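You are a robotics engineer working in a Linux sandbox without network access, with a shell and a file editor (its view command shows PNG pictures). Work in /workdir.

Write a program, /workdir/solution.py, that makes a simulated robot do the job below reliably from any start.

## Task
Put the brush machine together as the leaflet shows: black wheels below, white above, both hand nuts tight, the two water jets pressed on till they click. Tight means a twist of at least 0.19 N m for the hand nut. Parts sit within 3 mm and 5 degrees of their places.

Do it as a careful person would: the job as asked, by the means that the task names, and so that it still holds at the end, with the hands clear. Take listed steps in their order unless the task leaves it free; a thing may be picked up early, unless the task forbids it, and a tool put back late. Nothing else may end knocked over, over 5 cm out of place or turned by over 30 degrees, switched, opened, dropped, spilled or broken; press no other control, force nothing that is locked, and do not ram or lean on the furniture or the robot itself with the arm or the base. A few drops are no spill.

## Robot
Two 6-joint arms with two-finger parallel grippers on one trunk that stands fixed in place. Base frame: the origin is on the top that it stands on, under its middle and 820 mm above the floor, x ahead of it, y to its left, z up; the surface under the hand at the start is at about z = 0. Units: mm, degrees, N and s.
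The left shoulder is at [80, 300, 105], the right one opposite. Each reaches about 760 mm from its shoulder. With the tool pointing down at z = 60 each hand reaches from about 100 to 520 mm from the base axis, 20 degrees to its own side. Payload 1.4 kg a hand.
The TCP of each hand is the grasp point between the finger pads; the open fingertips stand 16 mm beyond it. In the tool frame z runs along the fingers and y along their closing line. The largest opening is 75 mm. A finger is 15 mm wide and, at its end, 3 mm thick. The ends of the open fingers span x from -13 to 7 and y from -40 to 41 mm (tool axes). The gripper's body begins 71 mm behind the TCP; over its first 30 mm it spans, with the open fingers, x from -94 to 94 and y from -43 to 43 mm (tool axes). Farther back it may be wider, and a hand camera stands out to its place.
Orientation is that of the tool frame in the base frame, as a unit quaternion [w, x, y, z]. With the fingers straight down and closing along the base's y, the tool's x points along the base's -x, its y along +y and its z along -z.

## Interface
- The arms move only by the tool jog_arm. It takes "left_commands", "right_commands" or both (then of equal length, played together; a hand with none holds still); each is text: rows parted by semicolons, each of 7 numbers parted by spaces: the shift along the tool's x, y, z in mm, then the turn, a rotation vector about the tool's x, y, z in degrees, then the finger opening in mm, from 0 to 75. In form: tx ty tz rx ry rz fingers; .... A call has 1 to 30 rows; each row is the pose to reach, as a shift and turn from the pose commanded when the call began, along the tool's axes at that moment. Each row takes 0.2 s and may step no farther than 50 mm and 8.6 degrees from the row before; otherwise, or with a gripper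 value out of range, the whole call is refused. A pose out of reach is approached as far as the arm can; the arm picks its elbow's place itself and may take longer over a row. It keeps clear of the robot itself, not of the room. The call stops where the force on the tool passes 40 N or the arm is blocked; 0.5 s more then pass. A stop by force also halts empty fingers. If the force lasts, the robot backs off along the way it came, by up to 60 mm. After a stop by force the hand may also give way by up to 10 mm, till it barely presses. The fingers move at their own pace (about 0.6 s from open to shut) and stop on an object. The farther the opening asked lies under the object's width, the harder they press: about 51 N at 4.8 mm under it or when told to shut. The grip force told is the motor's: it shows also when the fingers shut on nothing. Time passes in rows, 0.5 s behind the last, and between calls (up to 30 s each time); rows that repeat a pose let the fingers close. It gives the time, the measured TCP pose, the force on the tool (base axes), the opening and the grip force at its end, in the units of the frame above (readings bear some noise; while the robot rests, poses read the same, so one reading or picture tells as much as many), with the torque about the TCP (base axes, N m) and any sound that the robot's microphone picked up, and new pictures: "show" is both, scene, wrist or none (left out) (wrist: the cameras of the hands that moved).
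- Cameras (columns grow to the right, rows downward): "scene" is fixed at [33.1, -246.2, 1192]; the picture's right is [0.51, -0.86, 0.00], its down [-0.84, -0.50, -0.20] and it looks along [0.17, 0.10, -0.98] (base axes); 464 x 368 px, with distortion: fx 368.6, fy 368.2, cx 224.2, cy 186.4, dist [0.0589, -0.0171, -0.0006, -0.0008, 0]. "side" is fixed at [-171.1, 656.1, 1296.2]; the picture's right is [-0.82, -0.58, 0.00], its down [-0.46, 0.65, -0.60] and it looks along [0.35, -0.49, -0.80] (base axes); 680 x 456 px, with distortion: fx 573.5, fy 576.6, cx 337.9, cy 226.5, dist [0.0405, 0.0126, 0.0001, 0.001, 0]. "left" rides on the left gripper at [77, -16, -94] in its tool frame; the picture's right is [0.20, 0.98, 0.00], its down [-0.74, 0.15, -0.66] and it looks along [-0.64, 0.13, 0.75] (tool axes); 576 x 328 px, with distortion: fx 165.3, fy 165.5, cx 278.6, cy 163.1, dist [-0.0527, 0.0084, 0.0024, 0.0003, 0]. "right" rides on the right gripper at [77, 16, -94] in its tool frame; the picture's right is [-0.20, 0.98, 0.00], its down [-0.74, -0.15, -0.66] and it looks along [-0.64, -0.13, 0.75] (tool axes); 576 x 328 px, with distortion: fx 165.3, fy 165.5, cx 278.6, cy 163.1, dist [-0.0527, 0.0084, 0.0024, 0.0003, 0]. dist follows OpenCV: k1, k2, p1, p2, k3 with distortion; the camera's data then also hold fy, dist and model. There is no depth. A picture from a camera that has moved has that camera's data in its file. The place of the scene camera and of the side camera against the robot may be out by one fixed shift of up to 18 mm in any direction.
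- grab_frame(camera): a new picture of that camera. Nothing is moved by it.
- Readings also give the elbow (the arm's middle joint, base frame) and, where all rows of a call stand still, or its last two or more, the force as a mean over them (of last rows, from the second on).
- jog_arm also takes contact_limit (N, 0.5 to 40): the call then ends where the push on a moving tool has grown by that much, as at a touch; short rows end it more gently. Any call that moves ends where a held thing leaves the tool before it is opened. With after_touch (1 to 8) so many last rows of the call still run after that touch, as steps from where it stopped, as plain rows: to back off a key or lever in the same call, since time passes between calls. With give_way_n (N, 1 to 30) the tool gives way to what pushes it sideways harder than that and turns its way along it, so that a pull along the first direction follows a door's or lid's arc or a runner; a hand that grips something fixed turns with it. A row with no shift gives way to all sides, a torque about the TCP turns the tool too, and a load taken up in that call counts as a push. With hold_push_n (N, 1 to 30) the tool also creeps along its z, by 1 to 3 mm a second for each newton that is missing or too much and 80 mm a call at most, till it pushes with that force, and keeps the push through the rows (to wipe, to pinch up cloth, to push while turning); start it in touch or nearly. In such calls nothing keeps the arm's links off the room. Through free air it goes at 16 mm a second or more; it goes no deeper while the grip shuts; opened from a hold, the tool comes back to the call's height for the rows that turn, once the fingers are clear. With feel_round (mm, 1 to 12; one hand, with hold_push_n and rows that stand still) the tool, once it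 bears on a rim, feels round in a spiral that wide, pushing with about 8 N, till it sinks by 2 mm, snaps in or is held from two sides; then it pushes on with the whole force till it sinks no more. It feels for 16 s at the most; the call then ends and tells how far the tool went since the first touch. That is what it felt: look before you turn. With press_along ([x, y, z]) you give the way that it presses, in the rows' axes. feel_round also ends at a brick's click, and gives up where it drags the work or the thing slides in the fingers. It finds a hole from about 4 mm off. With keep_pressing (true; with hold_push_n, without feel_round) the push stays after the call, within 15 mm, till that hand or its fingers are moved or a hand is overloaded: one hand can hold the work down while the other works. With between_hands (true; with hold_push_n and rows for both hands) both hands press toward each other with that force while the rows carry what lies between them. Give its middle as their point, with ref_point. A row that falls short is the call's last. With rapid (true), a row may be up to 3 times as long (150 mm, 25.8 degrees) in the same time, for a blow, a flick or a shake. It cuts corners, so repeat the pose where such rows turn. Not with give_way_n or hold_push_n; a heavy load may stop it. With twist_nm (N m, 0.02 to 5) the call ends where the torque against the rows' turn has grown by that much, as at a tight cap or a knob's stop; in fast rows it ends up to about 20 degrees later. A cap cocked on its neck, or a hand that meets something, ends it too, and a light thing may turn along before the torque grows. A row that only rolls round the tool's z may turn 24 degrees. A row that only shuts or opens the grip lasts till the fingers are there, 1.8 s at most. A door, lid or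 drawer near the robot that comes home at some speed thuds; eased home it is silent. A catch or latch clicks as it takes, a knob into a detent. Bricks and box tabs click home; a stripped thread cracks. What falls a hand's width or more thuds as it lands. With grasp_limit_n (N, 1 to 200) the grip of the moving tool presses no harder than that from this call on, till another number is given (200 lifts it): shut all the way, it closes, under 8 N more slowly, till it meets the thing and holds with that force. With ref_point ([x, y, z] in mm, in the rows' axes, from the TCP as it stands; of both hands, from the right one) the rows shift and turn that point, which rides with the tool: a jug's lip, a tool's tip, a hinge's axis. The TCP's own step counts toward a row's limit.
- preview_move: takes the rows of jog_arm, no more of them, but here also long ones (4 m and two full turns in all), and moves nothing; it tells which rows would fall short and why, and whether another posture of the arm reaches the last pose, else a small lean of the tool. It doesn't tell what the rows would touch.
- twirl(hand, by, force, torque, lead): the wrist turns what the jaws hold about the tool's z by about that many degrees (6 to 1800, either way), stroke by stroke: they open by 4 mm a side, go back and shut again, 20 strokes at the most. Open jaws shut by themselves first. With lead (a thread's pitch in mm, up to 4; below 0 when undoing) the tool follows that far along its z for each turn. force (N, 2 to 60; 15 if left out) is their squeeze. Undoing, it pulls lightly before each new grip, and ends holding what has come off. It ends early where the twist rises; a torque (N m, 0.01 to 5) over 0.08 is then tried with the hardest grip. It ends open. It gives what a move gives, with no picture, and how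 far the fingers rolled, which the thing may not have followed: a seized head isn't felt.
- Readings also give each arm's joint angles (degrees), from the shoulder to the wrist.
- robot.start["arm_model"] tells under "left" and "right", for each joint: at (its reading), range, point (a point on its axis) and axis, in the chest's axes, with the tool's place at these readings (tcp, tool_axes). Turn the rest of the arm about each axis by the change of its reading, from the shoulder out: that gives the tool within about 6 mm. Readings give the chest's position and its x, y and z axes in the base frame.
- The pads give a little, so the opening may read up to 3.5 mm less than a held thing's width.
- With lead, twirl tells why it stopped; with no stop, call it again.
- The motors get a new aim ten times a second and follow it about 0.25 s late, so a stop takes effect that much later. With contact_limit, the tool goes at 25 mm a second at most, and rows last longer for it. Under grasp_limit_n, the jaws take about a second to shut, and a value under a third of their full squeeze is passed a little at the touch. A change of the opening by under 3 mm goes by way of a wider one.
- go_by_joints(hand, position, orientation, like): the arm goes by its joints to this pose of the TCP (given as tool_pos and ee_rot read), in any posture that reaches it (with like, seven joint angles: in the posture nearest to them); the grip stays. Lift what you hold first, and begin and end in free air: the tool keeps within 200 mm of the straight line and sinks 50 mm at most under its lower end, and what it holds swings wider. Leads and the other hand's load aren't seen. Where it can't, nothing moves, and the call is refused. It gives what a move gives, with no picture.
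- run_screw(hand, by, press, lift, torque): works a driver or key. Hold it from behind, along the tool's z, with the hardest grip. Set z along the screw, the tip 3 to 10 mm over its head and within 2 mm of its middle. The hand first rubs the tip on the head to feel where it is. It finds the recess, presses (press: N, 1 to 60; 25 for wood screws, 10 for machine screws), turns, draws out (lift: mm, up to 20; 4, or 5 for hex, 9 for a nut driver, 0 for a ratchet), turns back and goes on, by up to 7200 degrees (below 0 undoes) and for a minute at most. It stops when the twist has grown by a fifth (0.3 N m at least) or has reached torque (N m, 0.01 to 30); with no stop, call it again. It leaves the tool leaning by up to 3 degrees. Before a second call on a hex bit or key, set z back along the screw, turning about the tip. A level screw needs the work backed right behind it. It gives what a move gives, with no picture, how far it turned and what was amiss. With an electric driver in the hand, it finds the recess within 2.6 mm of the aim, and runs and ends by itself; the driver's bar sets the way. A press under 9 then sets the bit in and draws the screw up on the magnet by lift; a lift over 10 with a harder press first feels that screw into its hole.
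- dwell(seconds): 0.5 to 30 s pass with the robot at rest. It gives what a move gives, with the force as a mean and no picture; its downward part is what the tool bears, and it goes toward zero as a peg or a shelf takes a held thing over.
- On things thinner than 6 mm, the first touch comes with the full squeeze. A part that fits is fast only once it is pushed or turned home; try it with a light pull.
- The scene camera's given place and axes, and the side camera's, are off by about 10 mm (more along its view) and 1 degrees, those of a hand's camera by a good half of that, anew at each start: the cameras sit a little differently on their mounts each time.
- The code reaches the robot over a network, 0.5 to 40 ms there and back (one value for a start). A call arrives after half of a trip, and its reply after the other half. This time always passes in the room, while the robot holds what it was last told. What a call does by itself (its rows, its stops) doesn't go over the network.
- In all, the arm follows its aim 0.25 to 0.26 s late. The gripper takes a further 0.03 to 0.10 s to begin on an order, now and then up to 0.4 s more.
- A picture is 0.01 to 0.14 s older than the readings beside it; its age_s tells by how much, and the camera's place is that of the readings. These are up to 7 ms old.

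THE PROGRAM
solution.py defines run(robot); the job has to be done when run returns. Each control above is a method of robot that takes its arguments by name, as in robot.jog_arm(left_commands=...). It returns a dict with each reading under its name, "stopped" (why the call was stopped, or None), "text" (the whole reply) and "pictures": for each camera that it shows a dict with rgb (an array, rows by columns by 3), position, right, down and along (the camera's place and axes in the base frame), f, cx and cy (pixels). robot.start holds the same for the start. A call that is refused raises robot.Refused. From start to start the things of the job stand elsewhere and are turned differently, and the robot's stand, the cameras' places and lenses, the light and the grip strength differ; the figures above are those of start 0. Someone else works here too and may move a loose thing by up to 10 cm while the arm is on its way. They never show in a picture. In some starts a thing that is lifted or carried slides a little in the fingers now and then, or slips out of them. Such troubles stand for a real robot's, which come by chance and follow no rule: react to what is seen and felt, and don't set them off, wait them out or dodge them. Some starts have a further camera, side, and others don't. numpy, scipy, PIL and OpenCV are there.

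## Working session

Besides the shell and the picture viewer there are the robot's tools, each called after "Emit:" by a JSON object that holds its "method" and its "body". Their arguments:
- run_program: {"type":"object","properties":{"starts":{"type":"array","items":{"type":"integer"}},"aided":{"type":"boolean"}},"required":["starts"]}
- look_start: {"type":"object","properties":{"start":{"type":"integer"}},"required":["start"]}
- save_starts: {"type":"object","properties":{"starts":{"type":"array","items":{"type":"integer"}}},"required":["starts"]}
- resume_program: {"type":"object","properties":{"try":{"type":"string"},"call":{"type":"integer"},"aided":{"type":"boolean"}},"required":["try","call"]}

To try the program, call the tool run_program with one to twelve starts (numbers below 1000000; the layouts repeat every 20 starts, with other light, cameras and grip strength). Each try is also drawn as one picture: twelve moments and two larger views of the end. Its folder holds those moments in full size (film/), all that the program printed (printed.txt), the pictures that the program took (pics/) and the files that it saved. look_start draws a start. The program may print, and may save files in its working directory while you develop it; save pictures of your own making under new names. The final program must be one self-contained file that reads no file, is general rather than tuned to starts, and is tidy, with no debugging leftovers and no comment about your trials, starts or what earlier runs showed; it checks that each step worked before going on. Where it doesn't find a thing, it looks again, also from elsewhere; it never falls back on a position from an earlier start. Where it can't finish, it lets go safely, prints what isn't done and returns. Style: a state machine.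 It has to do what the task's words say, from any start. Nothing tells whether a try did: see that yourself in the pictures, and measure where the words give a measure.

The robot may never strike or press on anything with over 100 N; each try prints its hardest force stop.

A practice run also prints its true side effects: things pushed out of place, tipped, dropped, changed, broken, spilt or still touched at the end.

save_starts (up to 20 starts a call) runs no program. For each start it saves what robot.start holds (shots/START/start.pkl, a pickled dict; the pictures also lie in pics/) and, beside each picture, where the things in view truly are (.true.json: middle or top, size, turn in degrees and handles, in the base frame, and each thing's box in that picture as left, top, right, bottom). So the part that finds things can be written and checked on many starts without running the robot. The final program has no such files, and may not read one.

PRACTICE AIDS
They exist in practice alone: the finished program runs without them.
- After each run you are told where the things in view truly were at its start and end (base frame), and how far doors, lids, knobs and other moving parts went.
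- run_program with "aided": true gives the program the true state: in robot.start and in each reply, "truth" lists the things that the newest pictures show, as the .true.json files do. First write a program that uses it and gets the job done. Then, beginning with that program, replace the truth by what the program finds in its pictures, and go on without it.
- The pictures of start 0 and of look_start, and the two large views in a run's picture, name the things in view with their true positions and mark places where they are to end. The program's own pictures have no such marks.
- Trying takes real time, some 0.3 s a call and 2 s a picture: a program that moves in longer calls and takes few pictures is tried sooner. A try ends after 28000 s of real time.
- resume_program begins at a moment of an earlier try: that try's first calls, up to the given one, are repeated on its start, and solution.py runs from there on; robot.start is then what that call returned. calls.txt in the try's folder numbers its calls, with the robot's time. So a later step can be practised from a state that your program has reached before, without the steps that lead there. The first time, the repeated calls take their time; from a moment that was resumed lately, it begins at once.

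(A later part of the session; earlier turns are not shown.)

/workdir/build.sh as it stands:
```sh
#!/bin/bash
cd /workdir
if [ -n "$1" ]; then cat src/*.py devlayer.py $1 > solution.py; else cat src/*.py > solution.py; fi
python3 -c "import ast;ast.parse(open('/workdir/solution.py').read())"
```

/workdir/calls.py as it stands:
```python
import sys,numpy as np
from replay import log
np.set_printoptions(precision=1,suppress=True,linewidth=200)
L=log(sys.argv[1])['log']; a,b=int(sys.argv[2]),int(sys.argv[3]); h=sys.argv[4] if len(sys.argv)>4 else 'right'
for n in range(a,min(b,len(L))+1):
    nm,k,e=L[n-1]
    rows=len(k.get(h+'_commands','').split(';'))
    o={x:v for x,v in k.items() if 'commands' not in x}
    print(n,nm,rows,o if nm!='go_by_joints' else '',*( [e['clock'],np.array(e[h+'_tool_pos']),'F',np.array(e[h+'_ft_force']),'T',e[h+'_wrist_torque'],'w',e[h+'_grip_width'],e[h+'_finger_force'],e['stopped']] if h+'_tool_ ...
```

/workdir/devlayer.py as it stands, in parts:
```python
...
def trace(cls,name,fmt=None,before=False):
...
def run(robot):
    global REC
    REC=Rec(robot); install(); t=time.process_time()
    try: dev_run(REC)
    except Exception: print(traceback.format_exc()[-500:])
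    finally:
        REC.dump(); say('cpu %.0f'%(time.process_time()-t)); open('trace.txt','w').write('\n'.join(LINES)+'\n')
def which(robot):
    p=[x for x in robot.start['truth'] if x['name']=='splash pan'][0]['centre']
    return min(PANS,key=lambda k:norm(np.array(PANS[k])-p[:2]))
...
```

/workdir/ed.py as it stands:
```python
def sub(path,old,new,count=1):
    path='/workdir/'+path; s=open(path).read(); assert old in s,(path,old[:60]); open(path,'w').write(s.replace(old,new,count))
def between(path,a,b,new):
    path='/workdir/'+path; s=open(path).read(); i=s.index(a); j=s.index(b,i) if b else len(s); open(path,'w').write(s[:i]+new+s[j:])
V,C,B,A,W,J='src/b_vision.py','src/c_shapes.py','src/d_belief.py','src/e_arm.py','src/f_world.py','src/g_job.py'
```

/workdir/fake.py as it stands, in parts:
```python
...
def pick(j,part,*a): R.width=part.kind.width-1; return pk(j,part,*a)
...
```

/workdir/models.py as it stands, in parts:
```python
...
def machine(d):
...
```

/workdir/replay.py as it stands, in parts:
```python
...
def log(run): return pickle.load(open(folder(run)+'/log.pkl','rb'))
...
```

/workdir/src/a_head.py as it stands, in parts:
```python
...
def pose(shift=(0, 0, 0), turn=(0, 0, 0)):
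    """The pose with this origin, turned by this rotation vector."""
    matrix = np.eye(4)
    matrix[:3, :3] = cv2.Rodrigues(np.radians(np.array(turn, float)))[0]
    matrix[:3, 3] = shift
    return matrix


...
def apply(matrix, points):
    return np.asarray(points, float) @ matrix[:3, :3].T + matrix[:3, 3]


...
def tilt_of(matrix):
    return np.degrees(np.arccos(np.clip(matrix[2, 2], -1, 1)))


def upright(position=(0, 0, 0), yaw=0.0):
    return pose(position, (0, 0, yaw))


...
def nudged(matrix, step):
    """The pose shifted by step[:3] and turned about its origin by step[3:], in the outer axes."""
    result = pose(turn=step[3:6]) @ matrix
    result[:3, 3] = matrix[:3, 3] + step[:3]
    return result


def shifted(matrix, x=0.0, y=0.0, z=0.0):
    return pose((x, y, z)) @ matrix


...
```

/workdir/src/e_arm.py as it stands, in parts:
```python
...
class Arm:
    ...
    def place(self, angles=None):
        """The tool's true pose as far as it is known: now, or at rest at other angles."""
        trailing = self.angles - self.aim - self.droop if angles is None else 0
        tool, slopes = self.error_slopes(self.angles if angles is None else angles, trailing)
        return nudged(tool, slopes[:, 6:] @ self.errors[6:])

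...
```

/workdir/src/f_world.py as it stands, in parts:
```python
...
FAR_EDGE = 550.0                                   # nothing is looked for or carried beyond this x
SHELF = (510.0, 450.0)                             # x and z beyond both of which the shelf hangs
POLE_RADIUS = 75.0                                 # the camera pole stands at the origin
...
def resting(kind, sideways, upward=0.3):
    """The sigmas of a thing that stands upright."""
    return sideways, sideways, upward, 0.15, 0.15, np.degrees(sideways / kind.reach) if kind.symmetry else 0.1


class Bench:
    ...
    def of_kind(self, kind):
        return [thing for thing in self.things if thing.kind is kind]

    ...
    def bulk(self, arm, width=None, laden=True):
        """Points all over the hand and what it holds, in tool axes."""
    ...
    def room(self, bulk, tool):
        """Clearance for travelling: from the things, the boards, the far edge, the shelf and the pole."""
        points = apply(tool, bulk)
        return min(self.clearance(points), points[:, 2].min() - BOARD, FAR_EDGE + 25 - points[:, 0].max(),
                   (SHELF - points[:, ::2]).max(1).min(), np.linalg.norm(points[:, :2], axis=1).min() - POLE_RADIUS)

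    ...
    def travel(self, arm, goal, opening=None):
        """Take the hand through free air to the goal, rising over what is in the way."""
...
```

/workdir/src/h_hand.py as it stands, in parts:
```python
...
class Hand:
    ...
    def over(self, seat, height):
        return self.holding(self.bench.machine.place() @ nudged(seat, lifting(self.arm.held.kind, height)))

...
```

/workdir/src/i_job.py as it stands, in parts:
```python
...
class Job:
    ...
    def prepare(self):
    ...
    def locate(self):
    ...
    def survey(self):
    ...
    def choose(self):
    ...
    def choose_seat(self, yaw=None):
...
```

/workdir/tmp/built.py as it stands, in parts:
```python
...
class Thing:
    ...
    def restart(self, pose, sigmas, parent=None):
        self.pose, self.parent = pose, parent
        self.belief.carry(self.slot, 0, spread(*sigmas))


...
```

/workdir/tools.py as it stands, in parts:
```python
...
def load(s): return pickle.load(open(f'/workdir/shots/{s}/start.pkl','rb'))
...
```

View /workdir/tmp/v.png

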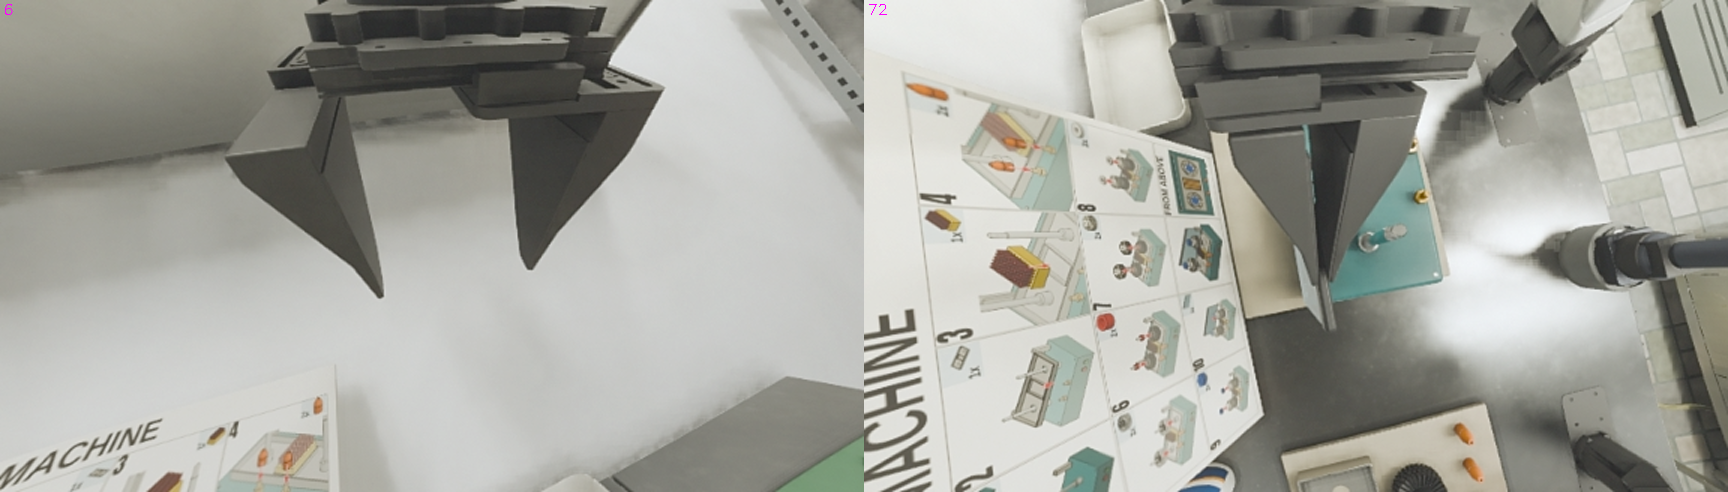

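```bash
cd /workdir && python3 - <<'E'
from tools import *
from replay import log
s=load(0)
def ray(p,u,v): return np.array(p['right'])*(u-p['cx'])/p['f']+np.array(p['down'])*(v-p['cy'])/p['f']+np.array(p['along'])
p=s['pictures']['scene']
for a in ((679-216,455-318),(679-335,455-385)): r=ray(p,*a); o=np.array(p['position']); print((o-r*o[2]/r[2]).round())
p=log('007_start7')['log'][5][2]['pictures']['right']; o=np.array(p['position']); print(o)
for a in ((230/1.5,150/1.5),(440/1.5,120/1.5),(785/1.5,378/1.5)):
    r=ray(p,*a); print([(o+r*(x-o[0])/r[0]).round() for x in (700,750,800)])
E
```

```text
[ 804. -734.    0.]
[ 821. -274.    0.]
[ 371.7 -403.6  302.5]
[array([ 700., -673.,  227.]), array([ 750., -714.,  215.]), array([ 800., -755.,  203.])]
[array([ 700., -395.,  245.]), array([ 750., -394.,  236.]), array([ 800., -392.,  228.])]
[array([700.,  34., 671.]), array([750., 101., 727.]), array([800., 168., 783.])]
```

```bash
cd /workdir && python3 - <<'E'
from tools import *
from replay import log
def ray(p,u,v): return np.array(p['right'])*(u-p['cx'])/p['f']+np.array(p['down'])*(v-p['cy'])/p['f']+np.array(p['along'])
p=log('007_start7')['log'][5][2]['pictures']['right']; o=np.array(p['position']); print(o)
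for a in ((230/1.5,150/1.5),(440/1.5,120/1.5),(785/1.5,378/1.5)):
    r=ray(p,575-a[0],327-a[1]); print([(o+r*(x-o[0])/r[0]).round() for x in (760,810,860)])
E
```

```text
[ 371.7 -403.6  302.5]
[array([ 760., -125.,  635.]), array([810., -90., 678.]), array([860., -54., 721.])]
[array([ 760., -494.,  661.]), array([ 810., -506.,  708.]), array([ 860., -518.,  754.])]
[array([ 760., -953.,  112.]), array([  810., -1024.,    88.]), array([  860., -1095.,    63.])]
```

```bash
cd /workdir && python3 - <<'E'
from ed import *
sub(W,'SHELF = (510.0, 450.0)','SHELF = (360.0, 600.0)')
E
cat > e7.py <<'E'
def dev_run(robot):
    j=Job(robot); b=j.bench
    j.prepare(); j.locate(); j.survey()
    for s in j.to_do[:-1]:
        p=[t for t in b.of_kind(s.kind) if not t.parent][0]; p.restart(upright(s.seat),resting(s.kind,.5),b.machine); j.mounted[s]=p
    j.to_do=j.to_do[-1:]
    j.choose(); j.pick(); j.choose_seat(); h=j.hand; arm=h.arm; bulk=b.bulk(arm); M=b.machine.pose.copy(); q=arm.angles
    def follow(path,o):
        P=np.vstack([apply(arm.place(a),bulk) for a in path])
        print(len(path),'top',max(arm.place(a)[2,3] for a in path).round(),'max',P.max(0),'tilt',max(tilt_of(arm.place(a)@arm.held.pose) for a in path).round(),min(b.room(bulk,arm.place(a)) for a in path).round(),path[-1]); arm.angles=arm.aim=path[-1]
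    arm.follow=follow
    for d in ((0,0,0,0,0,0),(12,5,0,0,0,3),(-12,-5,0,0,0,-3)):
      for via in (None,(-200,75),(-280,50),(-280,90)):
        b.machine.pose=nudged(M,np.array(d)); t=time.process_time(); arm.angles=arm.aim=q; print(d,via)
        try:
            j.choose_seat()
            if via: b.travel(arm,h.over(shifted(j.seat,y=via[0]),via[1]))
            b.travel(arm,h.over(j.seat,65))
        except Trouble as e: print(d,e)
E
./build.sh e7.py && python3 fake.py 14
```

```text
47 88 (0, 0, 0, 0, 0, 0) None
47 88 65 top 428.0 max [540.5 -46.  560.7] tilt 75.0 15.0 [ 13.5  14.2  72.3  75.6  55.8 106.1]
47 88 (0, 0, 0, 0, 0, 0) (-200, 75)
47 88 (0, 0, 0, 0, 0, 0) the right arm cannot reach
47 88 (0, 0, 0, 0, 0, 0) (-280, 50)
47 88 (0, 0, 0, 0, 0, 0) the right arm cannot reach
47 88 (0, 0, 0, 0, 0, 0) (-280, 90)
47 88 (0, 0, 0, 0, 0, 0) the right arm cannot reach
47 88 (12, 5, 0, 0, 0, 3) None
47 88 66 top 403.0 max [540.  -37.2 535.5] tilt 75.0 15.0 [ 14.   18.7  66.3  78.7  55.1 103.3]
47 88 (12, 5, 0, 0, 0, 3) (-200, 75)
47 88 (12, 5, 0, 0, 0, 3) the right arm cannot reach
47 88 (12, 5, 0, 0, 0, 3) (-280, 50)
47 88 (12, 5, 0, 0, 0, 3) the right arm cannot reach
47 88 (12, 5, 0, 0, 0, 3) (-280, 90)
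47 88 (12, 5, 0, 0, 0, 3) the right arm cannot reach
47 88 (-12, -5, 0, 0, 0, -3) None
47 88 65 top 428.0 max [540.5 -54.  560.9] tilt 76.0 15.0 [ 12.9   9.9  77.6  72.9  56.6 108.9]
47 88 (-12, -5, 0, 0, 0, -3) (-200, 75)
47 88 (-12, -5, 0, 0, 0, -3) the right arm cannot reach
47 88 (-12, -5, 0, 0, 0, -3) (-280, 50)
47 88 (-12, -5, 0, 0, 0, -3) the right arm cannot reach
47 88 (-12, -5, 0, 0, 0, -3) (-280, 90)
47 88 (-12, -5, 0, 0, 0, -3) the right arm cannot reach
```

```bash
cd /workdir && sed -i 's/for via in (None,(-200,75),(-280,50),(-280,90))/for via in (None,)/; s/^        P=np.vstack.*/&; Wp=np.vstack([arm.chain.frames(a)[1][2:] for a in path]); print(Wp[Wp[:,2].argmax()],Wp[Wp[:,0]>320][:,2].max(),P[P[:,2].argmax()])/' e7.py && ./build.sh e7.py && python3 fake.py 14
```

```text
47 88 (0, 0, 0, 0, 0, 0) None
47 88 [ 290.8 -321.5  545.2] 523.5056368865979 [ 241.5 -175.8  560.7]
47 88 65 top 428.0 max [540.5 -46.  560.7] tilt 75.0 15.0 [ 13.5  14.2  72.3  75.6  55.8 106.1]
47 88 (12, 5, 0, 0, 0, 3) None
47 88 [ 300.4 -322.8  520.1] 504.35305555959826 [ 248.7 -168.2  535.5]
47 88 66 top 403.0 max [540.  -37.2 535.5] tilt 75.0 15.0 [ 14.   18.7  66.3  78.7  55.1 103.3]
47 88 (-12, -5, 0, 0, 0, -3) None
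47 88 [ 284.6 -322.   545.5] 523.5056368865979 [ 234.2 -183.5  560.9]
47 88 65 top 428.0 max [540.5 -54.  560.9] tilt 76.0 15.0 [ 12.9   9.9  77.6  72.9  56.6 108.9]
```

```bash
cd /workdir && cat > e8.py <<'E'
def dev_run(robot):
    global TIGHT
    j=Job(robot); n=which(robot); S=j.to_do
    j.to_do={1:S[4:13:2],3:S[4:13:2],8:S[4:13:2],2:S[5:14:2],9:S[5:14:2],4:S[:4]+S[14:],14:S[:4]+S[14:],5:S[14:]+S[:6],7:S[14:]+S[:6],10:S[:10]}[n]
    TIGHT={3:1.0,8:2.5,9:1.6}.get(n,TIGHT)
    j.run()
E
./build.sh e8.py
```

```text
(no output)
```

Emit:
{"method": "run_program", "body": {"starts": [1,2,3,4,5,7,8,9,10,14], "aided": true}}

```text
start 1: the program ran to its end; ended at 453 s after 229 calls; force stops 0; side effects: none; picture: runs/008_start1/film.png
truly, at the start (base frame, mm): brush machine base middle [354.0, -166.0, 113.0], turned -90.0 degrees; splash pan middle [470.0, 346.0, 21.0], turned -87.0 degrees; sole brush middle [424.0, -361.0, 30.0], turned -90.0 degrees; splash guard middle [519.0, -466.0, 70.0], turned -90.0 degrees; black brush wheel middle [353.0, 405.0, 29.0], turned -87.0 degrees; spacer ring middle [270.0, 400.0, 19.0], turned -87.0 degrees; white brush wheel middle [429.0, -449.0, 29.0], turned -90.0 degrees; clamp disc middle [331.0, -376.0, 17.0], turned -90.0 degrees; black brush wheel middle [360.0, 285.0, 29.0], turned -87.0 degrees; spacer ring middle [273.0, 330.0, 19.0], turned -87.0 degrees; white brush wheel middle [429.0, -554.0, 29.0], turned -90.0 degrees; clamp disc middle [331.0, -456.0, 17.0], turned -90.0 degrees; hand nut middle [267.0, -476.0, 23.0], turned -90.0 degrees; water jet middle [277.0, 265.0, 27.0], turned -87.0 degrees; hand nut middle [267.0, -556.0, 23.0], turned -90.0 degrees; water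 jet middle [280.0, 210.0, 27.0], turned -87.0 degrees
truly, at the end (base frame, mm): brush machine base middle [354.0, -166.0, 113.0], turned -90.0 degrees; splash pan middle [470.0, 346.0, 21.0], turned -87.0 degrees; sole brush middle [424.0, -361.0, 30.0], turned -90.0 degrees; splash guard middle [519.0, -466.0, 70.0], turned -90.0 degrees; black brush wheel middle [354.0, -92.0, 119.0], turned -156.0 degrees; spacer ring middle [354.0, -91.0, 143.0], turned -106.0 degrees; white brush wheel middle [353.0, -91.0, 167.0], turned -35.0 degrees; clamp disc middle [331.0, -376.0, 17.0], turned -90.0 degrees; black brush wheel middle [360.0, 285.0, 29.0], turned -87.0 degrees; spacer ring middle [273.0, 330.0, 19.0], turned -87.0 degrees; white brush wheel middle [429.0, -554.0, 29.0], turned -90.0 degrees; clamp disc middle [354.0, -91.0, 188.0], turned -39.0 degrees; hand nut middle [267.0, -476.0, 23.0], turned -90.0 degrees; water jet middle [277.0, 265.0, 27.0], turned -87.0 degrees; hand nut middle [267.0, -556.0, 23.0], turned -90.0 degrees; water jet middle [280.0, 210.0, 27.0], turned -87.0 degrees
217 443 pick: the fingers do not get down to the hand nut
222 448 pick: row 1 steps farther than a row can; nothing moved
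223 449 recover: the right arm cannot reach
224 449 pick: row 1 steps farther than a row can; nothing moved
225 451 recover: the right arm cannot reach
226 451 pick: row 1 steps farther than a row can; nothing moved
227 452 recover: the right arm cannot reach
228 452 pick: row 1 steps farther than a row can; nothing moved
229 452 finish: row 1 steps farther than a row can; nothing moved
229 452 Not done: hand nut

start 2: the program ran to its end; ended at 803 s after 362 calls; force stops 0; side effects: none; picture: runs/008_start2/film.png
truly, at the start (base frame, mm): brush machine base middle [354.0, -166.0, 113.0], turned -90.0 degrees; splash pan middle [449.0, 336.0, 21.0], turned -89.0 degrees; sole brush middle [424.0, -361.0, 30.0], turned -90.0 degrees; splash guard middle [519.0, -466.0, 70.0], turned -90.0 degrees; black brush wheel middle [334.0, 399.0, 29.0], turned -89.0 degrees; spacer ring middle [250.0, 397.0, 19.0], turned -89.0 degrees; white brush wheel middle [429.0, -449.0, 29.0], turned -90.0 degrees; clamp disc middle [331.0, -376.0, 17.0], turned -90.0 degrees; black brush wheel middle [337.0, 279.0, 29.0], turned -89.0 degrees; spacer ring middle [252.0, 327.0, 19.0], turned -89.0 degrees; white brush wheel middle [429.0, -554.0, 29.0], turned -90.0 degrees; clamp disc middle [331.0, -456.0, 17.0], turned -90.0 degrees; hand nut middle [267.0, -476.0, 23.0], turned -90.0 degrees; water jet middle [253.0, 262.0, 27.0], turned -89.0 degrees; hand nut middle [267.0, -556.0, 23.0], turned -90.0 degrees; water jet middle [254.0, 207.0, 27.0], turned -89.0 degrees
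truly, at the end (base frame, mm): brush machine base middle [354.0, -167.0, 113.0], turned -90.0 degrees; splash pan middle [449.0, 336.0, 21.0], turned -89.0 degrees; sole brush middle [424.0, -362.0, 30.0], turned -90.0 degrees; splash guard middle [519.0, -467.0, 70.0], turned -90.0 degrees; black brush wheel middle [355.0, -242.0, 119.0], turned 150.0 degrees; spacer ring middle [354.0, -242.0, 143.0], turned 132.0 degrees; white brush wheel middle [429.0, -450.0, 29.0], turned -90.0 degrees; clamp disc middle [355.0, -242.0, 188.0], turned -79.0 degrees; black brush wheel middle [156.0, 102.0, 17.0], turned -137.0 degrees; spacer ring middle [252.0, 327.0, 19.0], turned -89.0 degrees; white brush wheel middle [355.0, -241.0, 167.0], turned -51.0 degrees; clamp disc middle [345.0, -455.0, 17.0], turned -85.0 degrees; hand nut middle [244.0, -457.0, 23.0], turned -3.0 degrees; water jet middle [253.0, 262.0, 27.0], turned -89.0 degrees; hand nut middle [250.0, -533.0, 23.0], turned -44.0 degrees; water jet middle [254.0, 207.0, 27.0], turned -89.0 degrees
75 152 pick: the black wheel is not where it was
102 219 pick: the black wheel is not where it was
282 610 pick: the fingers do not get down to the hand nut
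296 644 pick: the fingers did not close on the hand nut
310 679 pick: the fingers did not close on the hand nut
317 695 pick: the hand nut is not where it was
331 729 pick: the fingers did not close on the hand nut
338 745 pick: the hand nut is not where it was
354 784 pick: the fingers did not close on the hand nut
361 800 pick: the hand nut is not where it was
362 803 Not done: hand nut

start 3: the program ran to its end; ended at 796 s after 399 calls; force stops 1, the hardest at 40 N; side effects: none; picture: runs/008_start3/film.png
truly, at the start (base frame, mm): brush machine base middle [354.0, -166.0, 113.0], turned -90.0 degrees; splash pan middle [430.0, 329.0, 21.0], turned -86.0 degrees; sole brush middle [424.0, -361.0, 30.0], turned -90.0 degrees; splash guard middle [519.0, -466.0, 70.0], turned -90.0 degrees; black brush wheel middle [313.0, 386.0, 29.0], turned -86.0 degrees; spacer ring middle [229.0, 380.0, 19.0], turned -86.0 degrees; white brush wheel middle [429.0, -449.0, 29.0], turned -90.0 degrees; clamp disc middle [331.0, -376.0, 17.0], turned -90.0 degrees; black brush wheel middle [321.0, 266.0, 29.0], turned -86.0 degrees; spacer ring middle [234.0, 310.0, 19.0], turned -86.0 degrees; white brush wheel middle [429.0, -554.0, 29.0], turned -90.0 degrees; clamp disc middle [331.0, -456.0, 17.0], turned -90.0 degrees; hand nut middle [267.0, -476.0, 23.0], turned -90.0 degrees; water jet middle [238.0, 245.0, 27.0], turned -86.0 degrees; hand nut middle [267.0, -556.0, 23.0], turned -90.0 degrees; water jet middle [242.0, 191.0, 27.0], turned -86.0 degrees
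truly, at the end (base frame, mm): brush machine base middle [354.0, -166.0, 113.0], turned -90.0 degrees; splash pan middle [430.0, 329.0, 21.0], turned -86.0 degrees; sole brush middle [424.0, -361.0, 30.0], turned -90.0 degrees; splash guard middle [519.0, -466.0, 70.0], turned -90.0 degrees; black brush wheel middle [306.0, 348.0, 29.0], turned -81.0 degrees; spacer ring middle [355.0, -92.0, 143.0], turned -96.0 degrees; white brush wheel middle [429.0, -449.0, 29.0], turned -90.0 degrees; clamp disc middle [331.0, -376.0, 17.0], turned -90.0 degrees; black brush wheel middle [355.0, -92.0, 119.0], turned -165.0 degrees; spacer ring middle [234.0, 310.0, 19.0], turned -86.0 degrees; white brush wheel middle [355.0, -91.0, 167.0], turned -31.0 degrees; clamp disc middle [355.0, -91.0, 188.0], turned -39.0 degrees; hand nut middle [354.0, -91.0, 205.0], turned 25.0 degrees; water jet middle [238.0, 245.0, 27.0], turned -86.0 degrees; hand nut middle [267.0, -556.0, 23.0], turned -90.0 degrees; water jet middle [242.0, 191.0, 27.0], turned -86.0 degrees
56 104 pick: the black wheel is not where it was
211 424 pick: the fingers do not get down to the hand nut
220 442 pick: the right arm was stopped: stopped in row 3 (right hand): the force on the tool passed its limit at 40 N (the readings are from after the stop); the commanded pose is now the measured one
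263 531 screw: the hand nut is not on its shaft
265 534 recover: the right arm cannot reach
399 796 The brush machine is together.

start 4: the program ran to its end; ended at 570 s after 270 calls; force stops 0; side effects: none; picture: runs/008_start4/film.png
truly, at the start (base frame, mm): brush machine base middle [354.0, -166.0, 113.0], turned -90.0 degrees; splash pan middle [443.0, 335.0, 21.0], turned -90.0 degrees; sole brush middle [424.0, -361.0, 30.0], turned -90.0 degrees; splash guard middle [519.0, -466.0, 70.0], turned -90.0 degrees; black brush wheel middle [331.0, 401.0, 29.0], turned -90.0 degrees; spacer ring middle [247.0, 401.0, 19.0], turned -90.0 degrees; white brush wheel middle [429.0, -449.0, 29.0], turned -90.0 degrees; clamp disc middle [331.0, -376.0, 17.0], turned -90.0 degrees; black brush wheel middle [330.0, 281.0, 29.0], turned -90.0 degrees; spacer ring middle [246.0, 331.0, 19.0], turned -90.0 degrees; white brush wheel middle [429.0, -554.0, 29.0], turned -90.0 degrees; clamp disc middle [331.0, -456.0, 17.0], turned -90.0 degrees; hand nut middle [267.0, -476.0, 23.0], turned -90.0 degrees; water jet middle [245.0, 266.0, 27.0], turned -90.0 degrees; hand nut middle [267.0, -556.0, 23.0], turned -90.0 degrees; water jet middle [245.0, 211.0, 27.0], turned -90.0 degrees
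truly, at the end (base frame, mm): brush machine base middle [354.0, -166.0, 113.0], turned -90.0 degrees; splash pan middle [355.0, -166.0, 91.0], turned 90.0 degrees; sole brush middle [355.0, -166.0, 103.0], turned -90.0 degrees; splash guard middle [519.0, -467.0, 70.0], turned -90.0 degrees; black brush wheel middle [331.0, 401.0, 29.0], turned -90.0 degrees; spacer ring middle [247.0, 401.0, 19.0], turned -90.0 degrees; white brush wheel middle [429.0, -450.0, 29.0], turned -90.0 degrees; clamp disc middle [331.0, -377.0, 17.0], turned -90.0 degrees; black brush wheel middle [330.0, 281.0, 29.0], turned -90.0 degrees; spacer ring middle [246.0, 331.0, 19.0], turned -90.0 degrees; white brush wheel middle [429.0, -555.0, 29.0], turned -90.0 degrees; clamp disc middle [331.0, -457.0, 17.0], turned -90.0 degrees; hand nut middle [267.0, -477.0, 23.0], turned -90.0 degrees; water jet middle [245.0, 266.0, 27.0], turned -90.0 degrees; hand nut middle [267.0, -557.0, 23.0], turned -90.0 degrees; water jet middle [245.0, 211.0, 27.0], turned -90.0 degrees
137 285 verify: the sole brush is not on its seat
204 425 search: the sole brush is nowhere to be seen
269 566 search: the sole brush is nowhere to be seen
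270 570 Not done: sole brush, water jet, water jet, splash guard

start 5: the program ran to its end; ended at 313 s after 142 calls; force stops 0; side effects: none; picture: runs/008_start5/film.png
truly, at the start (base frame, mm): brush machine base middle [354.0, -166.0, 113.0], turned -90.0 degrees; splash pan middle [463.0, 325.0, 21.0], turned -88.0 degrees; sole brush middle [424.0, -361.0, 30.0], turned -90.0 degrees; splash guard middle [519.0, -466.0, 70.0], turned -90.0 degrees; black brush wheel middle [347.0, 385.0, 29.0], turned -88.0 degrees; spacer ring middle [263.0, 382.0, 19.0], turned -88.0 degrees; white brush wheel middle [429.0, -449.0, 29.0], turned -90.0 degrees; clamp disc middle [331.0, -376.0, 17.0], turned -90.0 degrees; black brush wheel middle [352.0, 265.0, 29.0], turned -88.0 degrees; spacer ring middle [266.0, 312.0, 19.0], turned -88.0 degrees; white brush wheel middle [429.0, -554.0, 29.0], turned -90.0 degrees; clamp disc middle [331.0, -456.0, 17.0], turned -90.0 degrees; hand nut middle [267.0, -476.0, 23.0], turned -90.0 degrees; water jet middle [269.0, 247.0, 27.0], turned -88.0 degrees; hand nut middle [267.0, -556.0, 23.0], turned -90.0 degrees; water jet middle [271.0, 192.0, 27.0], turned -88.0 degrees
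truly, at the end (base frame, mm): brush machine base middle [354.0, -167.0, 113.0], turned -90.0 degrees; splash pan middle [463.0, 325.0, 21.0], turned -88.0 degrees; sole brush middle [424.0, -362.0, 30.0], turned -90.0 degrees; splash guard middle [521.0, -467.0, 70.0], turned -90.0 degrees; black brush wheel middle [347.0, 385.0, 29.0], turned -88.0 degrees; spacer ring middle [263.0, 382.0, 19.0], turned -88.0 degrees; white brush wheel middle [429.0, -450.0, 29.0], turned -90.0 degrees; clamp disc middle [331.0, -377.0, 17.0], turned -90.0 degrees; black brush wheel middle [352.0, 265.0, 29.0], turned -88.0 degrees; spacer ring middle [266.0, 312.0, 19.0], turned -88.0 degrees; white brush wheel middle [429.0, -555.0, 29.0], turned -90.0 degrees; clamp disc middle [331.0, -457.0, 17.0], turned -90.0 degrees; hand nut middle [267.0, -477.0, 23.0], turned -90.0 degrees; water jet middle [269.0, 247.0, 27.0], turned -88.0 degrees; hand nut middle [267.0, -557.0, 23.0], turned -90.0 degrees; water jet middle [271.0, 192.0, 27.0], turned -88.0 degrees
59 109 pick: the fingers do not get down to the splash guard
64 118 pick: the splash guard is not where it was
76 148 pick: the splash guard is not where it was
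89 180 pick: the splash guard is not where it was
102 211 pick: the splash guard is not where it was
115 242 pick: the splash guard is not where it was
128 276 pick: the splash guard is not where it was
141 307 pick: the splash guard is not where it was
142 313 Not done: splash guard, splash pan, sole brush, water jet, water jet, black wheel, black wheel

start 7: the program ran to its end; ended at 359 s after 169 calls; force stops 0; side effects: none; picture: runs/008_start7/film.png
truly, at the start (base frame, mm): brush machine base middle [356.0, -170.0, 113.0], turned -92.0 degrees; splash pan middle [456.0, 341.0, 21.0], turned -87.0 degrees; sole brush middle [424.0, -362.0, 30.0], turned -90.0 degrees; splash guard middle [519.0, -467.0, 70.0], turned -90.0 degrees; black brush wheel middle [340.0, 400.0, 29.0], turned -87.0 degrees; spacer ring middle [256.0, 395.0, 19.0], turned -87.0 degrees; white brush wheel middle [429.0, -450.0, 29.0], turned -90.0 degrees; clamp disc middle [331.0, -377.0, 17.0], turned -90.0 degrees; black brush wheel middle [346.0, 280.0, 29.0], turned -87.0 degrees; spacer ring middle [260.0, 325.0, 19.0], turned -87.0 degrees; white brush wheel middle [429.0, -555.0, 29.0], turned -90.0 degrees; clamp disc middle [331.0, -457.0, 17.0], turned -90.0 degrees; hand nut middle [267.0, -477.0, 23.0], turned -90.0 degrees; water jet middle [263.0, 260.0, 27.0], turned -87.0 degrees; hand nut middle [267.0, -557.0, 23.0], turned -90.0 degrees; water jet middle [266.0, 205.0, 27.0], turned -87.0 degrees
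truly, at the end (base frame, mm): brush machine base middle [356.0, -170.0, 113.0], turned -92.0 degrees; splash pan middle [357.0, -171.0, 91.0], turned 88.0 degrees; sole brush middle [424.0, -362.0, 30.0], turned -90.0 degrees; splash guard middle [430.0, -173.0, 140.0], turned 88.0 degrees; black brush wheel middle [340.0, 400.0, 29.0], turned -87.0 degrees; spacer ring middle [256.0, 395.0, 19.0], turned -87.0 degrees; white brush wheel middle [429.0, -450.0, 29.0], turned -90.0 degrees; clamp disc middle [331.0, -377.0, 17.0], turned -90.0 degrees; black brush wheel middle [346.0, 280.0, 29.0], turned -87.0 degrees; spacer ring middle [260.0, 325.0, 19.0], turned -87.0 degrees; white brush wheel middle [429.0, -555.0, 29.0], turned -90.0 degrees; clamp disc middle [331.0, -457.0, 17.0], turned -90.0 degrees; hand nut middle [267.0, -477.0, 23.0], turned -90.0 degrees; water jet middle [263.0, 260.0, 27.0], turned -87.0 degrees; hand nut middle [267.0, -557.0, 23.0], turned -90.0 degrees; water jet middle [266.0, 205.0, 27.0], turned -87.0 degrees
168 352 choose: the sole brush cannot be taken
168 352 choose: the sole brush cannot be taken
168 352 choose: the sole brush cannot be taken
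168 352 choose: the sole brush cannot be taken
168 352 choose: the sole brush cannot be taken
168 352 choose: the sole brush cannot be taken
168 352 choose: the sole brush cannot be taken
168 352 choose: the sole brush cannot be taken
169 359 Not done: sole brush, water jet, water jet, black wheel, black wheel

start 8: the program ran to its end; ended at 433 s after 224 calls; force stops 0; side effects: none; picture: runs/008_start8/film.png
truly, at the start (base frame, mm): brush machine base middle [354.0, -166.0, 113.0], turned -90.0 degrees; splash pan middle [480.0, 327.0, 21.0], turned -90.0 degrees; sole brush middle [424.0, -361.0, 30.0], turned -90.0 degrees; splash guard middle [519.0, -466.0, 70.0], turned -90.0 degrees; black brush wheel middle [368.0, 393.0, 29.0], turned -90.0 degrees; spacer ring middle [284.0, 393.0, 19.0], turned -90.0 degrees; white brush wheel middle [429.0, -449.0, 29.0], turned -90.0 degrees; clamp disc middle [331.0, -376.0, 17.0], turned -90.0 degrees; black brush wheel middle [367.0, 273.0, 29.0], turned -90.0 degrees; spacer ring middle [283.0, 323.0, 19.0], turned -90.0 degrees; white brush wheel middle [429.0, -554.0, 29.0], turned -90.0 degrees; clamp disc middle [331.0, -456.0, 17.0], turned -90.0 degrees; hand nut middle [267.0, -476.0, 23.0], turned -90.0 degrees; water jet middle [283.0, 258.0, 27.0], turned -90.0 degrees; hand nut middle [267.0, -556.0, 23.0], turned -90.0 degrees; water jet middle [283.0, 203.0, 27.0], turned -90.0 degrees
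truly, at the end (base frame, mm): brush machine base middle [354.0, -166.0, 113.0], turned -90.0 degrees; splash pan middle [480.0, 327.0, 21.0], turned -90.0 degrees; sole brush middle [424.0, -361.0, 30.0], turned -90.0 degrees; splash guard middle [519.0, -467.0, 70.0], turned -90.0 degrees; black brush wheel middle [354.0, -92.0, 119.0], turned -161.0 degrees; spacer ring middle [354.0, -92.0, 143.0], turned -112.0 degrees; white brush wheel middle [429.0, -449.0, 29.0], turned -90.0 degrees; clamp disc middle [331.0, -376.0, 17.0], turned -90.0 degrees; black brush wheel middle [367.0, 273.0, 29.0], turned -90.0 degrees; spacer ring middle [283.0, 323.0, 19.0], turned -90.0 degrees; white brush wheel middle [354.0, -92.0, 167.0], turned -31.0 degrees; clamp disc middle [355.0, -91.0, 188.0], turned -39.0 degrees; hand nut middle [267.0, -476.0, 23.0], turned -90.0 degrees; water jet middle [283.0, 258.0, 27.0], turned -90.0 degrees; hand nut middle [267.0, -556.0, 23.0], turned -90.0 degrees; water jet middle [283.0, 203.0, 27.0], turned -90.0 degrees
134 276 pick: the white wheel is not where it was
212 423 pick: the fingers do not get down to the hand nut
217 428 pick: row 1 steps farther than a row can; nothing moved
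218 429 recover: the right arm cannot reach
219 429 pick: row 1 steps farther than a row can; nothing moved
220 431 recover: the right arm cannot reach
221 431 pick: row 1 steps farther than a row can; nothing moved
222 432 recover: the right arm cannot reach
223 432 pick: row 1 steps farther than a row can; nothing moved
224 432 finish: row 1 steps farther than a row can; nothing moved
224 432 Not done: hand nut

start 9: the program ran to its end; ended at 933 s after 430 calls; force stops 0; side effects: none; picture: runs/008_start9/film.png
truly, at the start (base frame, mm): brush machine base middle [354.0, -166.0, 113.0], turned -90.0 degrees; splash pan middle [439.0, 337.0, 21.0], turned -90.0 degrees; sole brush middle [424.0, -361.0, 30.0], turned -90.0 degrees; splash guard middle [519.0, -466.0, 70.0], turned -90.0 degrees; black brush wheel middle [326.0, 402.0, 29.0], turned -90.0 degrees; spacer ring middle [242.0, 401.0, 19.0], turned -90.0 degrees; white brush wheel middle [429.0, -449.0, 29.0], turned -90.0 degrees; clamp disc middle [331.0, -376.0, 17.0], turned -90.0 degrees; black brush wheel middle [326.0, 282.0, 29.0], turned -90.0 degrees; spacer ring middle [242.0, 331.0, 19.0], turned -90.0 degrees; white brush wheel middle [429.0, -554.0, 29.0], turned -90.0 degrees; clamp disc middle [331.0, -456.0, 17.0], turned -90.0 degrees; hand nut middle [267.0, -476.0, 23.0], turned -90.0 degrees; water jet middle [242.0, 266.0, 27.0], turned -90.0 degrees; hand nut middle [267.0, -556.0, 23.0], turned -90.0 degrees; water jet middle [242.0, 211.0, 27.0], turned -90.0 degrees
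truly, at the end (base frame, mm): brush machine base middle [354.0, -166.0, 113.0], turned -90.0 degrees; splash pan middle [439.0, 337.0, 21.0], turned -90.0 degrees; sole brush middle [424.0, -361.0, 30.0], turned -90.0 degrees; splash guard middle [519.0, -466.0, 70.0], turned -90.0 degrees; black brush wheel middle [326.0, 402.0, 29.0], turned -90.0 degrees; spacer ring middle [354.0, -241.0, 143.0], turned 123.0 degrees; white brush wheel middle [354.0, -241.0, 167.0], turned -52.0 degrees; clamp disc middle [354.0, -241.0, 188.0], turned -42.0 degrees; black brush wheel middle [354.0, -241.0, 119.0], turned -151.0 degrees; spacer ring middle [242.0, 331.0, 19.0], turned -90.0 degrees; white brush wheel middle [429.0, -554.0, 29.0], turned -90.0 degrees; clamp disc middle [172.0, -399.0, 5.0], turned -133.0 degrees; hand nut middle [267.0, -476.0, 23.0], turned -90.0 degrees; water jet middle [242.0, 266.0, 27.0], turned -90.0 degrees; hand nut middle [354.0, -241.0, 205.0], turned 18.0 degrees; water jet middle [242.0, 211.0, 27.0], turned -90.0 degrees
214 473 pick: the fingers did not close on the clamp disc
221 490 pick: the clamp disc is not where it was
252 567 lower: the right arm was stopped: stopped in row 2 (right hand): the held thing left the tool; the commanded pose is now the measured one
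430 933 The brush machine is together.

start 10: the program ran to its end; ended at 172 s after 84 calls; force stops 0; side effects: none; picture: runs/008_start10/film.png
truly, at the start (base frame, mm): brush machine base middle [354.0, -166.0, 113.0], turned -90.0 degrees; splash pan middle [473.0, 339.0, 21.0], turned -93.0 degrees; sole brush middle [424.0, -361.0, 30.0], turned -90.0 degrees; splash guard middle [519.0, -466.0, 70.0], turned -90.0 degrees; black brush wheel middle [364.0, 410.0, 29.0], turned -93.0 degrees; spacer ring middle [280.0, 415.0, 19.0], turned -93.0 degrees; white brush wheel middle [429.0, -449.0, 29.0], turned -90.0 degrees; clamp disc middle [331.0, -376.0, 17.0], turned -90.0 degrees; black brush wheel middle [357.0, 290.0, 29.0], turned -93.0 degrees; spacer ring middle [276.0, 345.0, 19.0], turned -93.0 degrees; white brush wheel middle [429.0, -554.0, 29.0], turned -90.0 degrees; clamp disc middle [331.0, -456.0, 17.0], turned -90.0 degrees; hand nut middle [267.0, -476.0, 23.0], turned -90.0 degrees; water jet middle [273.0, 280.0, 27.0], turned -93.0 degrees; hand nut middle [267.0, -556.0, 23.0], turned -90.0 degrees; water jet middle [270.0, 225.0, 27.0], turned -93.0 degrees
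truly, at the end (base frame, mm): brush machine base middle [354.0, -166.0, 113.0], turned -90.0 degrees; splash pan middle [310.0, 82.0, 9.0], turned -180.0 degrees; sole brush middle [424.0, -361.0, 30.0], turned -90.0 degrees; splash guard middle [519.0, -466.0, 70.0], turned -90.0 degrees; black brush wheel middle [364.0, 410.0, 29.0], turned -93.0 degrees; spacer ring middle [280.0, 415.0, 19.0], turned -93.0 degrees; white brush wheel middle [429.0, -449.0, 29.0], turned -90.0 degrees; clamp disc middle [331.0, -376.0, 17.0], turned -90.0 degrees; black brush wheel middle [357.0, 290.0, 29.0], turned -93.0 degrees; spacer ring middle [276.0, 345.0, 19.0], turned -93.0 degrees; white brush wheel middle [429.0, -554.0, 29.0], turned -90.0 degrees; clamp disc middle [331.0, -456.0, 17.0], turned -90.0 degrees; hand nut middle [267.0, -476.0, 23.0], turned -90.0 degrees; water jet middle [273.0, 280.0, 27.0], turned -93.0 degrees; hand nut middle [267.0, -556.0, 23.0], turned -90.0 degrees; water jet middle [270.0, 225.0, 27.0], turned -93.0 degrees
77 156 pick: the splash pan is not where it was
82 162 choose: the splash pan cannot be taken
82 162 choose: the splash pan cannot be taken
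82 162 choose: the splash pan cannot be taken
82 162 choose: the splash pan cannot be taken
82 162 choose: the splash pan cannot be taken
82 162 choose: the splash pan cannot be taken
82 162 choose: the splash pan cannot be taken
84 172 Not done: splash pan, sole brush, water jet, water jet, black wheel, black wheel, spacer ring, spacer ring, white wheel, white wheel

start 14: the program ran to its end; ended at 471 s after 236 calls; force stops 0; side effects: sb sole is still touched; picture: runs/008_start14/film.png
truly, at the start (base frame, mm): brush machine base middle [354.0, -166.0, 113.0], turned -90.0 degrees; splash pan middle [440.0, 339.0, 21.0], turned -82.0 degrees; sole brush middle [424.0, -361.0, 30.0], turned -90.0 degrees; splash guard middle [519.0, -466.0, 70.0], turned -90.0 degrees; black brush wheel middle [319.0, 387.0, 29.0], turned -82.0 degrees; spacer ring middle [236.0, 375.0, 19.0], turned -82.0 degrees; white brush wheel middle [429.0, -449.0, 29.0], turned -90.0 degrees; clamp disc middle [331.0, -376.0, 17.0], turned -90.0 degrees; black brush wheel middle [336.0, 269.0, 29.0], turned -82.0 degrees; spacer ring middle [246.0, 306.0, 19.0], turned -82.0 degrees; white brush wheel middle [429.0, -554.0, 29.0], turned -90.0 degrees; clamp disc middle [331.0, -456.0, 17.0], turned -90.0 degrees; hand nut middle [267.0, -476.0, 23.0], turned -90.0 degrees; water jet middle [255.0, 242.0, 27.0], turned -82.0 degrees; hand nut middle [267.0, -556.0, 23.0], turned -90.0 degrees; water jet middle [263.0, 187.0, 27.0], turned -82.0 degrees
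truly, at the end (base frame, mm): brush machine base middle [354.0, -166.0, 113.0], turned -90.0 degrees; splash pan middle [354.0, -165.0, 91.0], turned 90.0 degrees; sole brush middle [334.0, -413.0, 218.0], turned -89.0 degrees; splash guard middle [519.0, -466.0, 70.0], turned -90.0 degrees; black brush wheel middle [319.0, 387.0, 29.0], turned -82.0 degrees; spacer ring middle [236.0, 375.0, 19.0], turned -82.0 degrees; white brush wheel middle [429.0, -449.0, 29.0], turned -90.0 degrees; clamp disc middle [331.0, -376.0, 17.0], turned -90.0 degrees; black brush wheel middle [336.0, 269.0, 29.0], turned -82.0 degrees; spacer ring middle [246.0, 306.0, 19.0], turned -82.0 degrees; white brush wheel middle [429.0, -554.0, 29.0], turned -90.0 degrees; clamp disc middle [331.0, -456.0, 17.0], turned -90.0 degrees; hand nut middle [267.0, -476.0, 23.0], turned -90.0 degrees; water jet middle [255.0, 242.0, 27.0], turned -82.0 degrees; hand nut middle [267.0, -556.0, 23.0], turned -90.0 degrees; water jet middle [263.0, 187.0, 27.0], turned -82.0 degrees
147 308 verify: the sole brush does not sit right
161 337 pick: the fingers did not close on the sole brush
174 361 pick: the fingers did not close on the sole brush
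186 381 pick: the fingers did not close on the sole brush
198 401 pick: the fingers did not close on the sole brush
210 421 pick: the fingers did not close on the sole brush
222 441 pick: the fingers did not close on the sole brush
235 465 pick: the fingers did not close on the sole brush
236 471 Not done: sole brush, water jet, water jet, splash guard
```

```bash
cd /workdir; cat > t.sh <<'E'
#!/bin/bash
# t.sh run from to [exclude]
awk -v a=${2:-0} -v b=${3:-99999} '($1+0>=a && $1+0<=b)' runs/$1/trace.txt | grep -vE "${4:-^$}" | sed -E 's/ +/ /g; s/\[ /[/g; s/\. / /g; s/\.\]/]/g; s/ \]/]/g; s/(look [lr]) .*(.{0}) \| /\1 \2| /' | cut -c1-${W:-170}
E
chmod +x t.sh; grep -E "swing|!!" runs/008_start9/trace.txt | sed -E 's/ +/ /g; s/F\[.*w[0-9.]+//; s/\. / /g' | tail -52 | cut -c1-100 | awk 'NR%2==0 || NR>36'; echo; grep -E "swing|!!" runs/008_start3/trace.txt | sed -E 's/ +/ /g; s/F\[.*w[0-9.]+//; s/\. / /g' | tail -12 | cut -c1-100
```

```text
314 697 swing 130>15 at 16.2 h 11.3 tw 0.15  T[ 354 -241 213.] y-104.0 t0
326 722 swing 130>15 at 16.1 h 9.9 tw 0.15  T[ 354 -241 212.] y16.0 t0
338 747 swing 130>15 at 16.1 h 9.0 tw 0.11  T[ 354 -241 211.] y137.0 t0
350 772 swing 130>15 at 16.0 h 7.9 tw 0.14  T[ 354 -241 210.] y-103.0 t0
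362 797 swing 130>15 at 15.9 h 6.9 tw 0.13  T[ 354 -241 209.] y16.0 t0
374 822 swing 130>15 at 16.4 h 5.2 tw 0.10  T[ 354 -241 208.] y137.0 t0
386 847 swing 130>15 at 16.0 h 4.7 tw 0.09  T[ 354 -241 207.] y-103.0 t0
398 872 swing 130>15 at 15.7 h 3.9 tw 0.11  T[ 354 -241 206.] y16.0 t0
410 898 swing 130>15 at 15.7 h 2.9 tw 0.10  T[ 354 -241 205.] y137.0 t0
422 922 !! stopped in row 15 (right hand): the held thing left the tool; the commanded pose is now t

386 774 !! None {'stops so far': '1, the hardest at 40 N'}
387 775 !! None {'stops so far': '1, the hardest at 40 N'}
388 779 !! None {'stops so far': '1, the hardest at 40 N'}
390 781 !! None {'stops so far': '1, the hardest at 40 N'}
391 784 !! stopped in row 15 (right hand): the torque grew by the amount asked; the commanded pose i
391 784 swing -36>-136 at -120.4 h 1.9 tw -0.25  T[354 -91 205.] y25.0 t0
392 786 !! None {'stops so far': '1, the hardest at 40 N'}
393 787 !! None {'stops so far': '1, the hardest at 40 N'}
395 789 !! None {'stops so far': '1, the hardest at 40 N'}
396 790 !! None {'stops so far': '1, the hardest at 40 N'}
398 791 !! None {'stops so far': '1, the hardest at 40 N'}
399 796 !! None {'stops so far': '1, the hardest at 40 N'}
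```

```bash
cd /workdir && ./t.sh 008_start1 211 224; python3 calls.py 008_start1 213 222 | cut -c1-190
```

```text
211 434 look r | macbas[5.4 6.4 -0.2] y0.8
211 434 > choose
211 434 plan hannut right direct True at [276.9 -471.1 11.9] head -29 pitch 36 q [-40 -17 146 19 86 -16]
211 434 > pick
215 442 settle [-27.2 67.1 33.1 -0.4 -0.4 8.9] droop [4.5 -6.8 9 10 6.8 6.7]
216 442 look r | hannut[9.7 5.5 -0.1] y2.1 macbas[5.3 6.5 -0.2] y0.8
217 443 TROUBLE pick: the fingers do not get down to the hand nut
217 443 > recover
218 444 fingers 51 F[2.2 -0.7 2.8] w50.8
220 447 > choose
220 447 plan hannut right direct True at [276.7 -470.5 11.9] head -28 pitch 36 q [-40 -17 146 19 86 -17]
220 447 > pick
222 448 TROUBLE pick: row 1 steps farther than a row can; nothing moved
222 448 > recover
223 449 fingers 51 F[0.8 -3.3 -4] w50.8
223 449 TROUBLE recover: the right arm cannot reach
223 449 > recover
223 449 > choose
223 449 plan hannut right direct True at [276.7 -470.5 11.9] head -28 pitch 36 q [-40 -17 146 19 86 -17]
223 449 > pick
224 449 TROUBLE pick: row 1 steps farther than a row can; nothing moved
224 449 > recover
213 jog_arm 1 {} 440.0 [ 237.1 -406.5   94.2] F [3.5 1.2 3.2] T [0.01, 0.1, -0.05] w 50.8 0.0 None
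214 jog_arm 28 {} 440.8 [ 237.1 -406.5   94.2] F [3.  0.8 2.6] T [0.02, 0.1, -0.07] w 50.8 0.0 None
215 jog_arm 28 {} 441.5 [ 237.1 -406.3   94.7] F [ 2.8 -1.1  4. ] T [-0.02, 0.07, -0.07] w 50.8 0.0 None
216 grab_frame 1 {'camera': 'right'}
217 jog_arm 20 {} 442.6 [ 237.1 -406.3   94.5] F [ 3.  -0.9  3.1] T [0.01, 0.06, -0.11] w 50.8 0.1 None
218 jog_arm 2 {} 443.5 [ 237.  -406.3   94.4] F [ 2.2 -0.7  2.8] T [0.02, 0.11, -0.06] w 50.8 0.1 None
219 jog_arm 8 {} 445.6 [ 200.9 -339.7  170.2] F [-1.8 -2.4 -5.7] T [0.0, -0.1, 0.03] w 50.8 0.1 None
220 jog_arm 6 {} 446.8 [ 164.  -289.6  211.7] F [ 1.1 -2.4 -3.5] T [0.09, -0.05, 0.08] w 50.8 0.0 None
221 jog_arm 26 {} 448.1 [ 161.6 -289.8  211.8] F [ 1.  -2.6 -3.8] T [0.05, -0.04, 0.08] w 50.8 0.0 None
222 jog_arm 30 {}
```

```bash
cd /workdir && python3 - <<'E'
from replay import log
import collections,glob,os
L=log('008_start1')['log']
for n in (212,214): print({k:v for k,v in L[n-1][2].items() if k not in('truth','pictures') and not k.startswith(('left','chest'))})
C=collections.defaultdict(list)
for r in sorted(glob.glob('runs/008*')):
    for n,(nm,k,e) in enumerate(log(os.path.basename(r))['log'],1):
        for key,v in e.items():
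            if key not in('clock','truth','pictures','stopped','stops so far') and not key.startswith(('left_','right_','chest','stopped in')) and 'allow' not in key: C[key[:60]].append((r[14:],n,str(v)[:200]))
for k,v in C.items(): print(k,len(v),v[0],[x[:2] for x in v[1:12]])
E
sed -n 212,215p runs/008_start1/calls.txt | cut -c1-300
```

```text
{'stopped': None, 'clock': 439.3, 'right_tool_pos': [236.4, -405.6, 93.9], 'right_ee_rot': [0.269, 0.12, 0.952, -0.085], 'right_ft_force': [4.0, -0.6, 1.5], 'right_wrist_torque': [0.0, 0.07, -0.06], 'right_grip_width': 50.8, 'right_finger_force': 0.1, 'right_joint angles': [-30.2, -37.5, 0.0, 140.1, 44.6, 87.1, -14.9], 'right_elbow': [-62.9, -228.6, 314.2], 'right hand out of reach, approached as far as the arm can': "row 22 (row 22: the arm would meet the robot's body; short by 11.0 mm and 2.0 degrees)", "right joints allow a turn about the tool's z of": [0.0, -110.0]}
{'stopped': None, 'clock': 440.8, 'right_tool_pos': [237.1, -406.5, 94.2], 'right_ee_rot': [0.272, 0.12, 0.951, -0.085], 'right_ft_force': [3.0, 0.8, 2.6], 'right_wrist_torque': [0.02, 0.1, -0.07], 'right_grip_width': 50.8, 'right_finger_force': 0.0, 'right_joint angles': [-30.4, -37.5, 0.0, 140.2, 44.3, 86.9, -15.1], 'right_elbow': [-56.6, -228.8, 318.2], 'right hand out of reach, approached as far as the arm can': "row 1 (row 1: the arm would meet the robot's body; short by 36.0 mm and 4.0 degrees)", "right joints allow a turn about the tool's z of": [0.0, -110.0]}
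taken 696 ('1', 6, '') [('1', 8), ('1', 10), ('1', 12), ('1', 19), ('1', 21), ('1', 23), ('1', 25), ('1', 27), ('1', 29), ('1', 31), ('1', 33)]
right hand out of reach, approached as far as the arm can 25 ('1', 212, "row 22 (row 22: the arm would meet the robot's body; short by 11.0 mm and 2.0 degrees)") [('1', 214), ('1', 215), ('1', 217), ('1', 220), ('1', 221), ('2', 278), ('2', 279), ('2', 280), ('2', 282), ('2', 284), ('2', 285)]
refused 10 ('1', 222, 'row 1 steps farther than a row can; nothing moved') [('1', 224), ('1', 226), ('1', 228), ('1', 229), ('8', 217), ('8', 219), ('8', 221), ('8', 223), ('8', 224)]
heard 1 ('9', 252, 'thud') []
212 439.3 s jog_arm
213 440.0 s jog_arm
214 440.8 s jog_arm
215 441.5 s jog_arm
```

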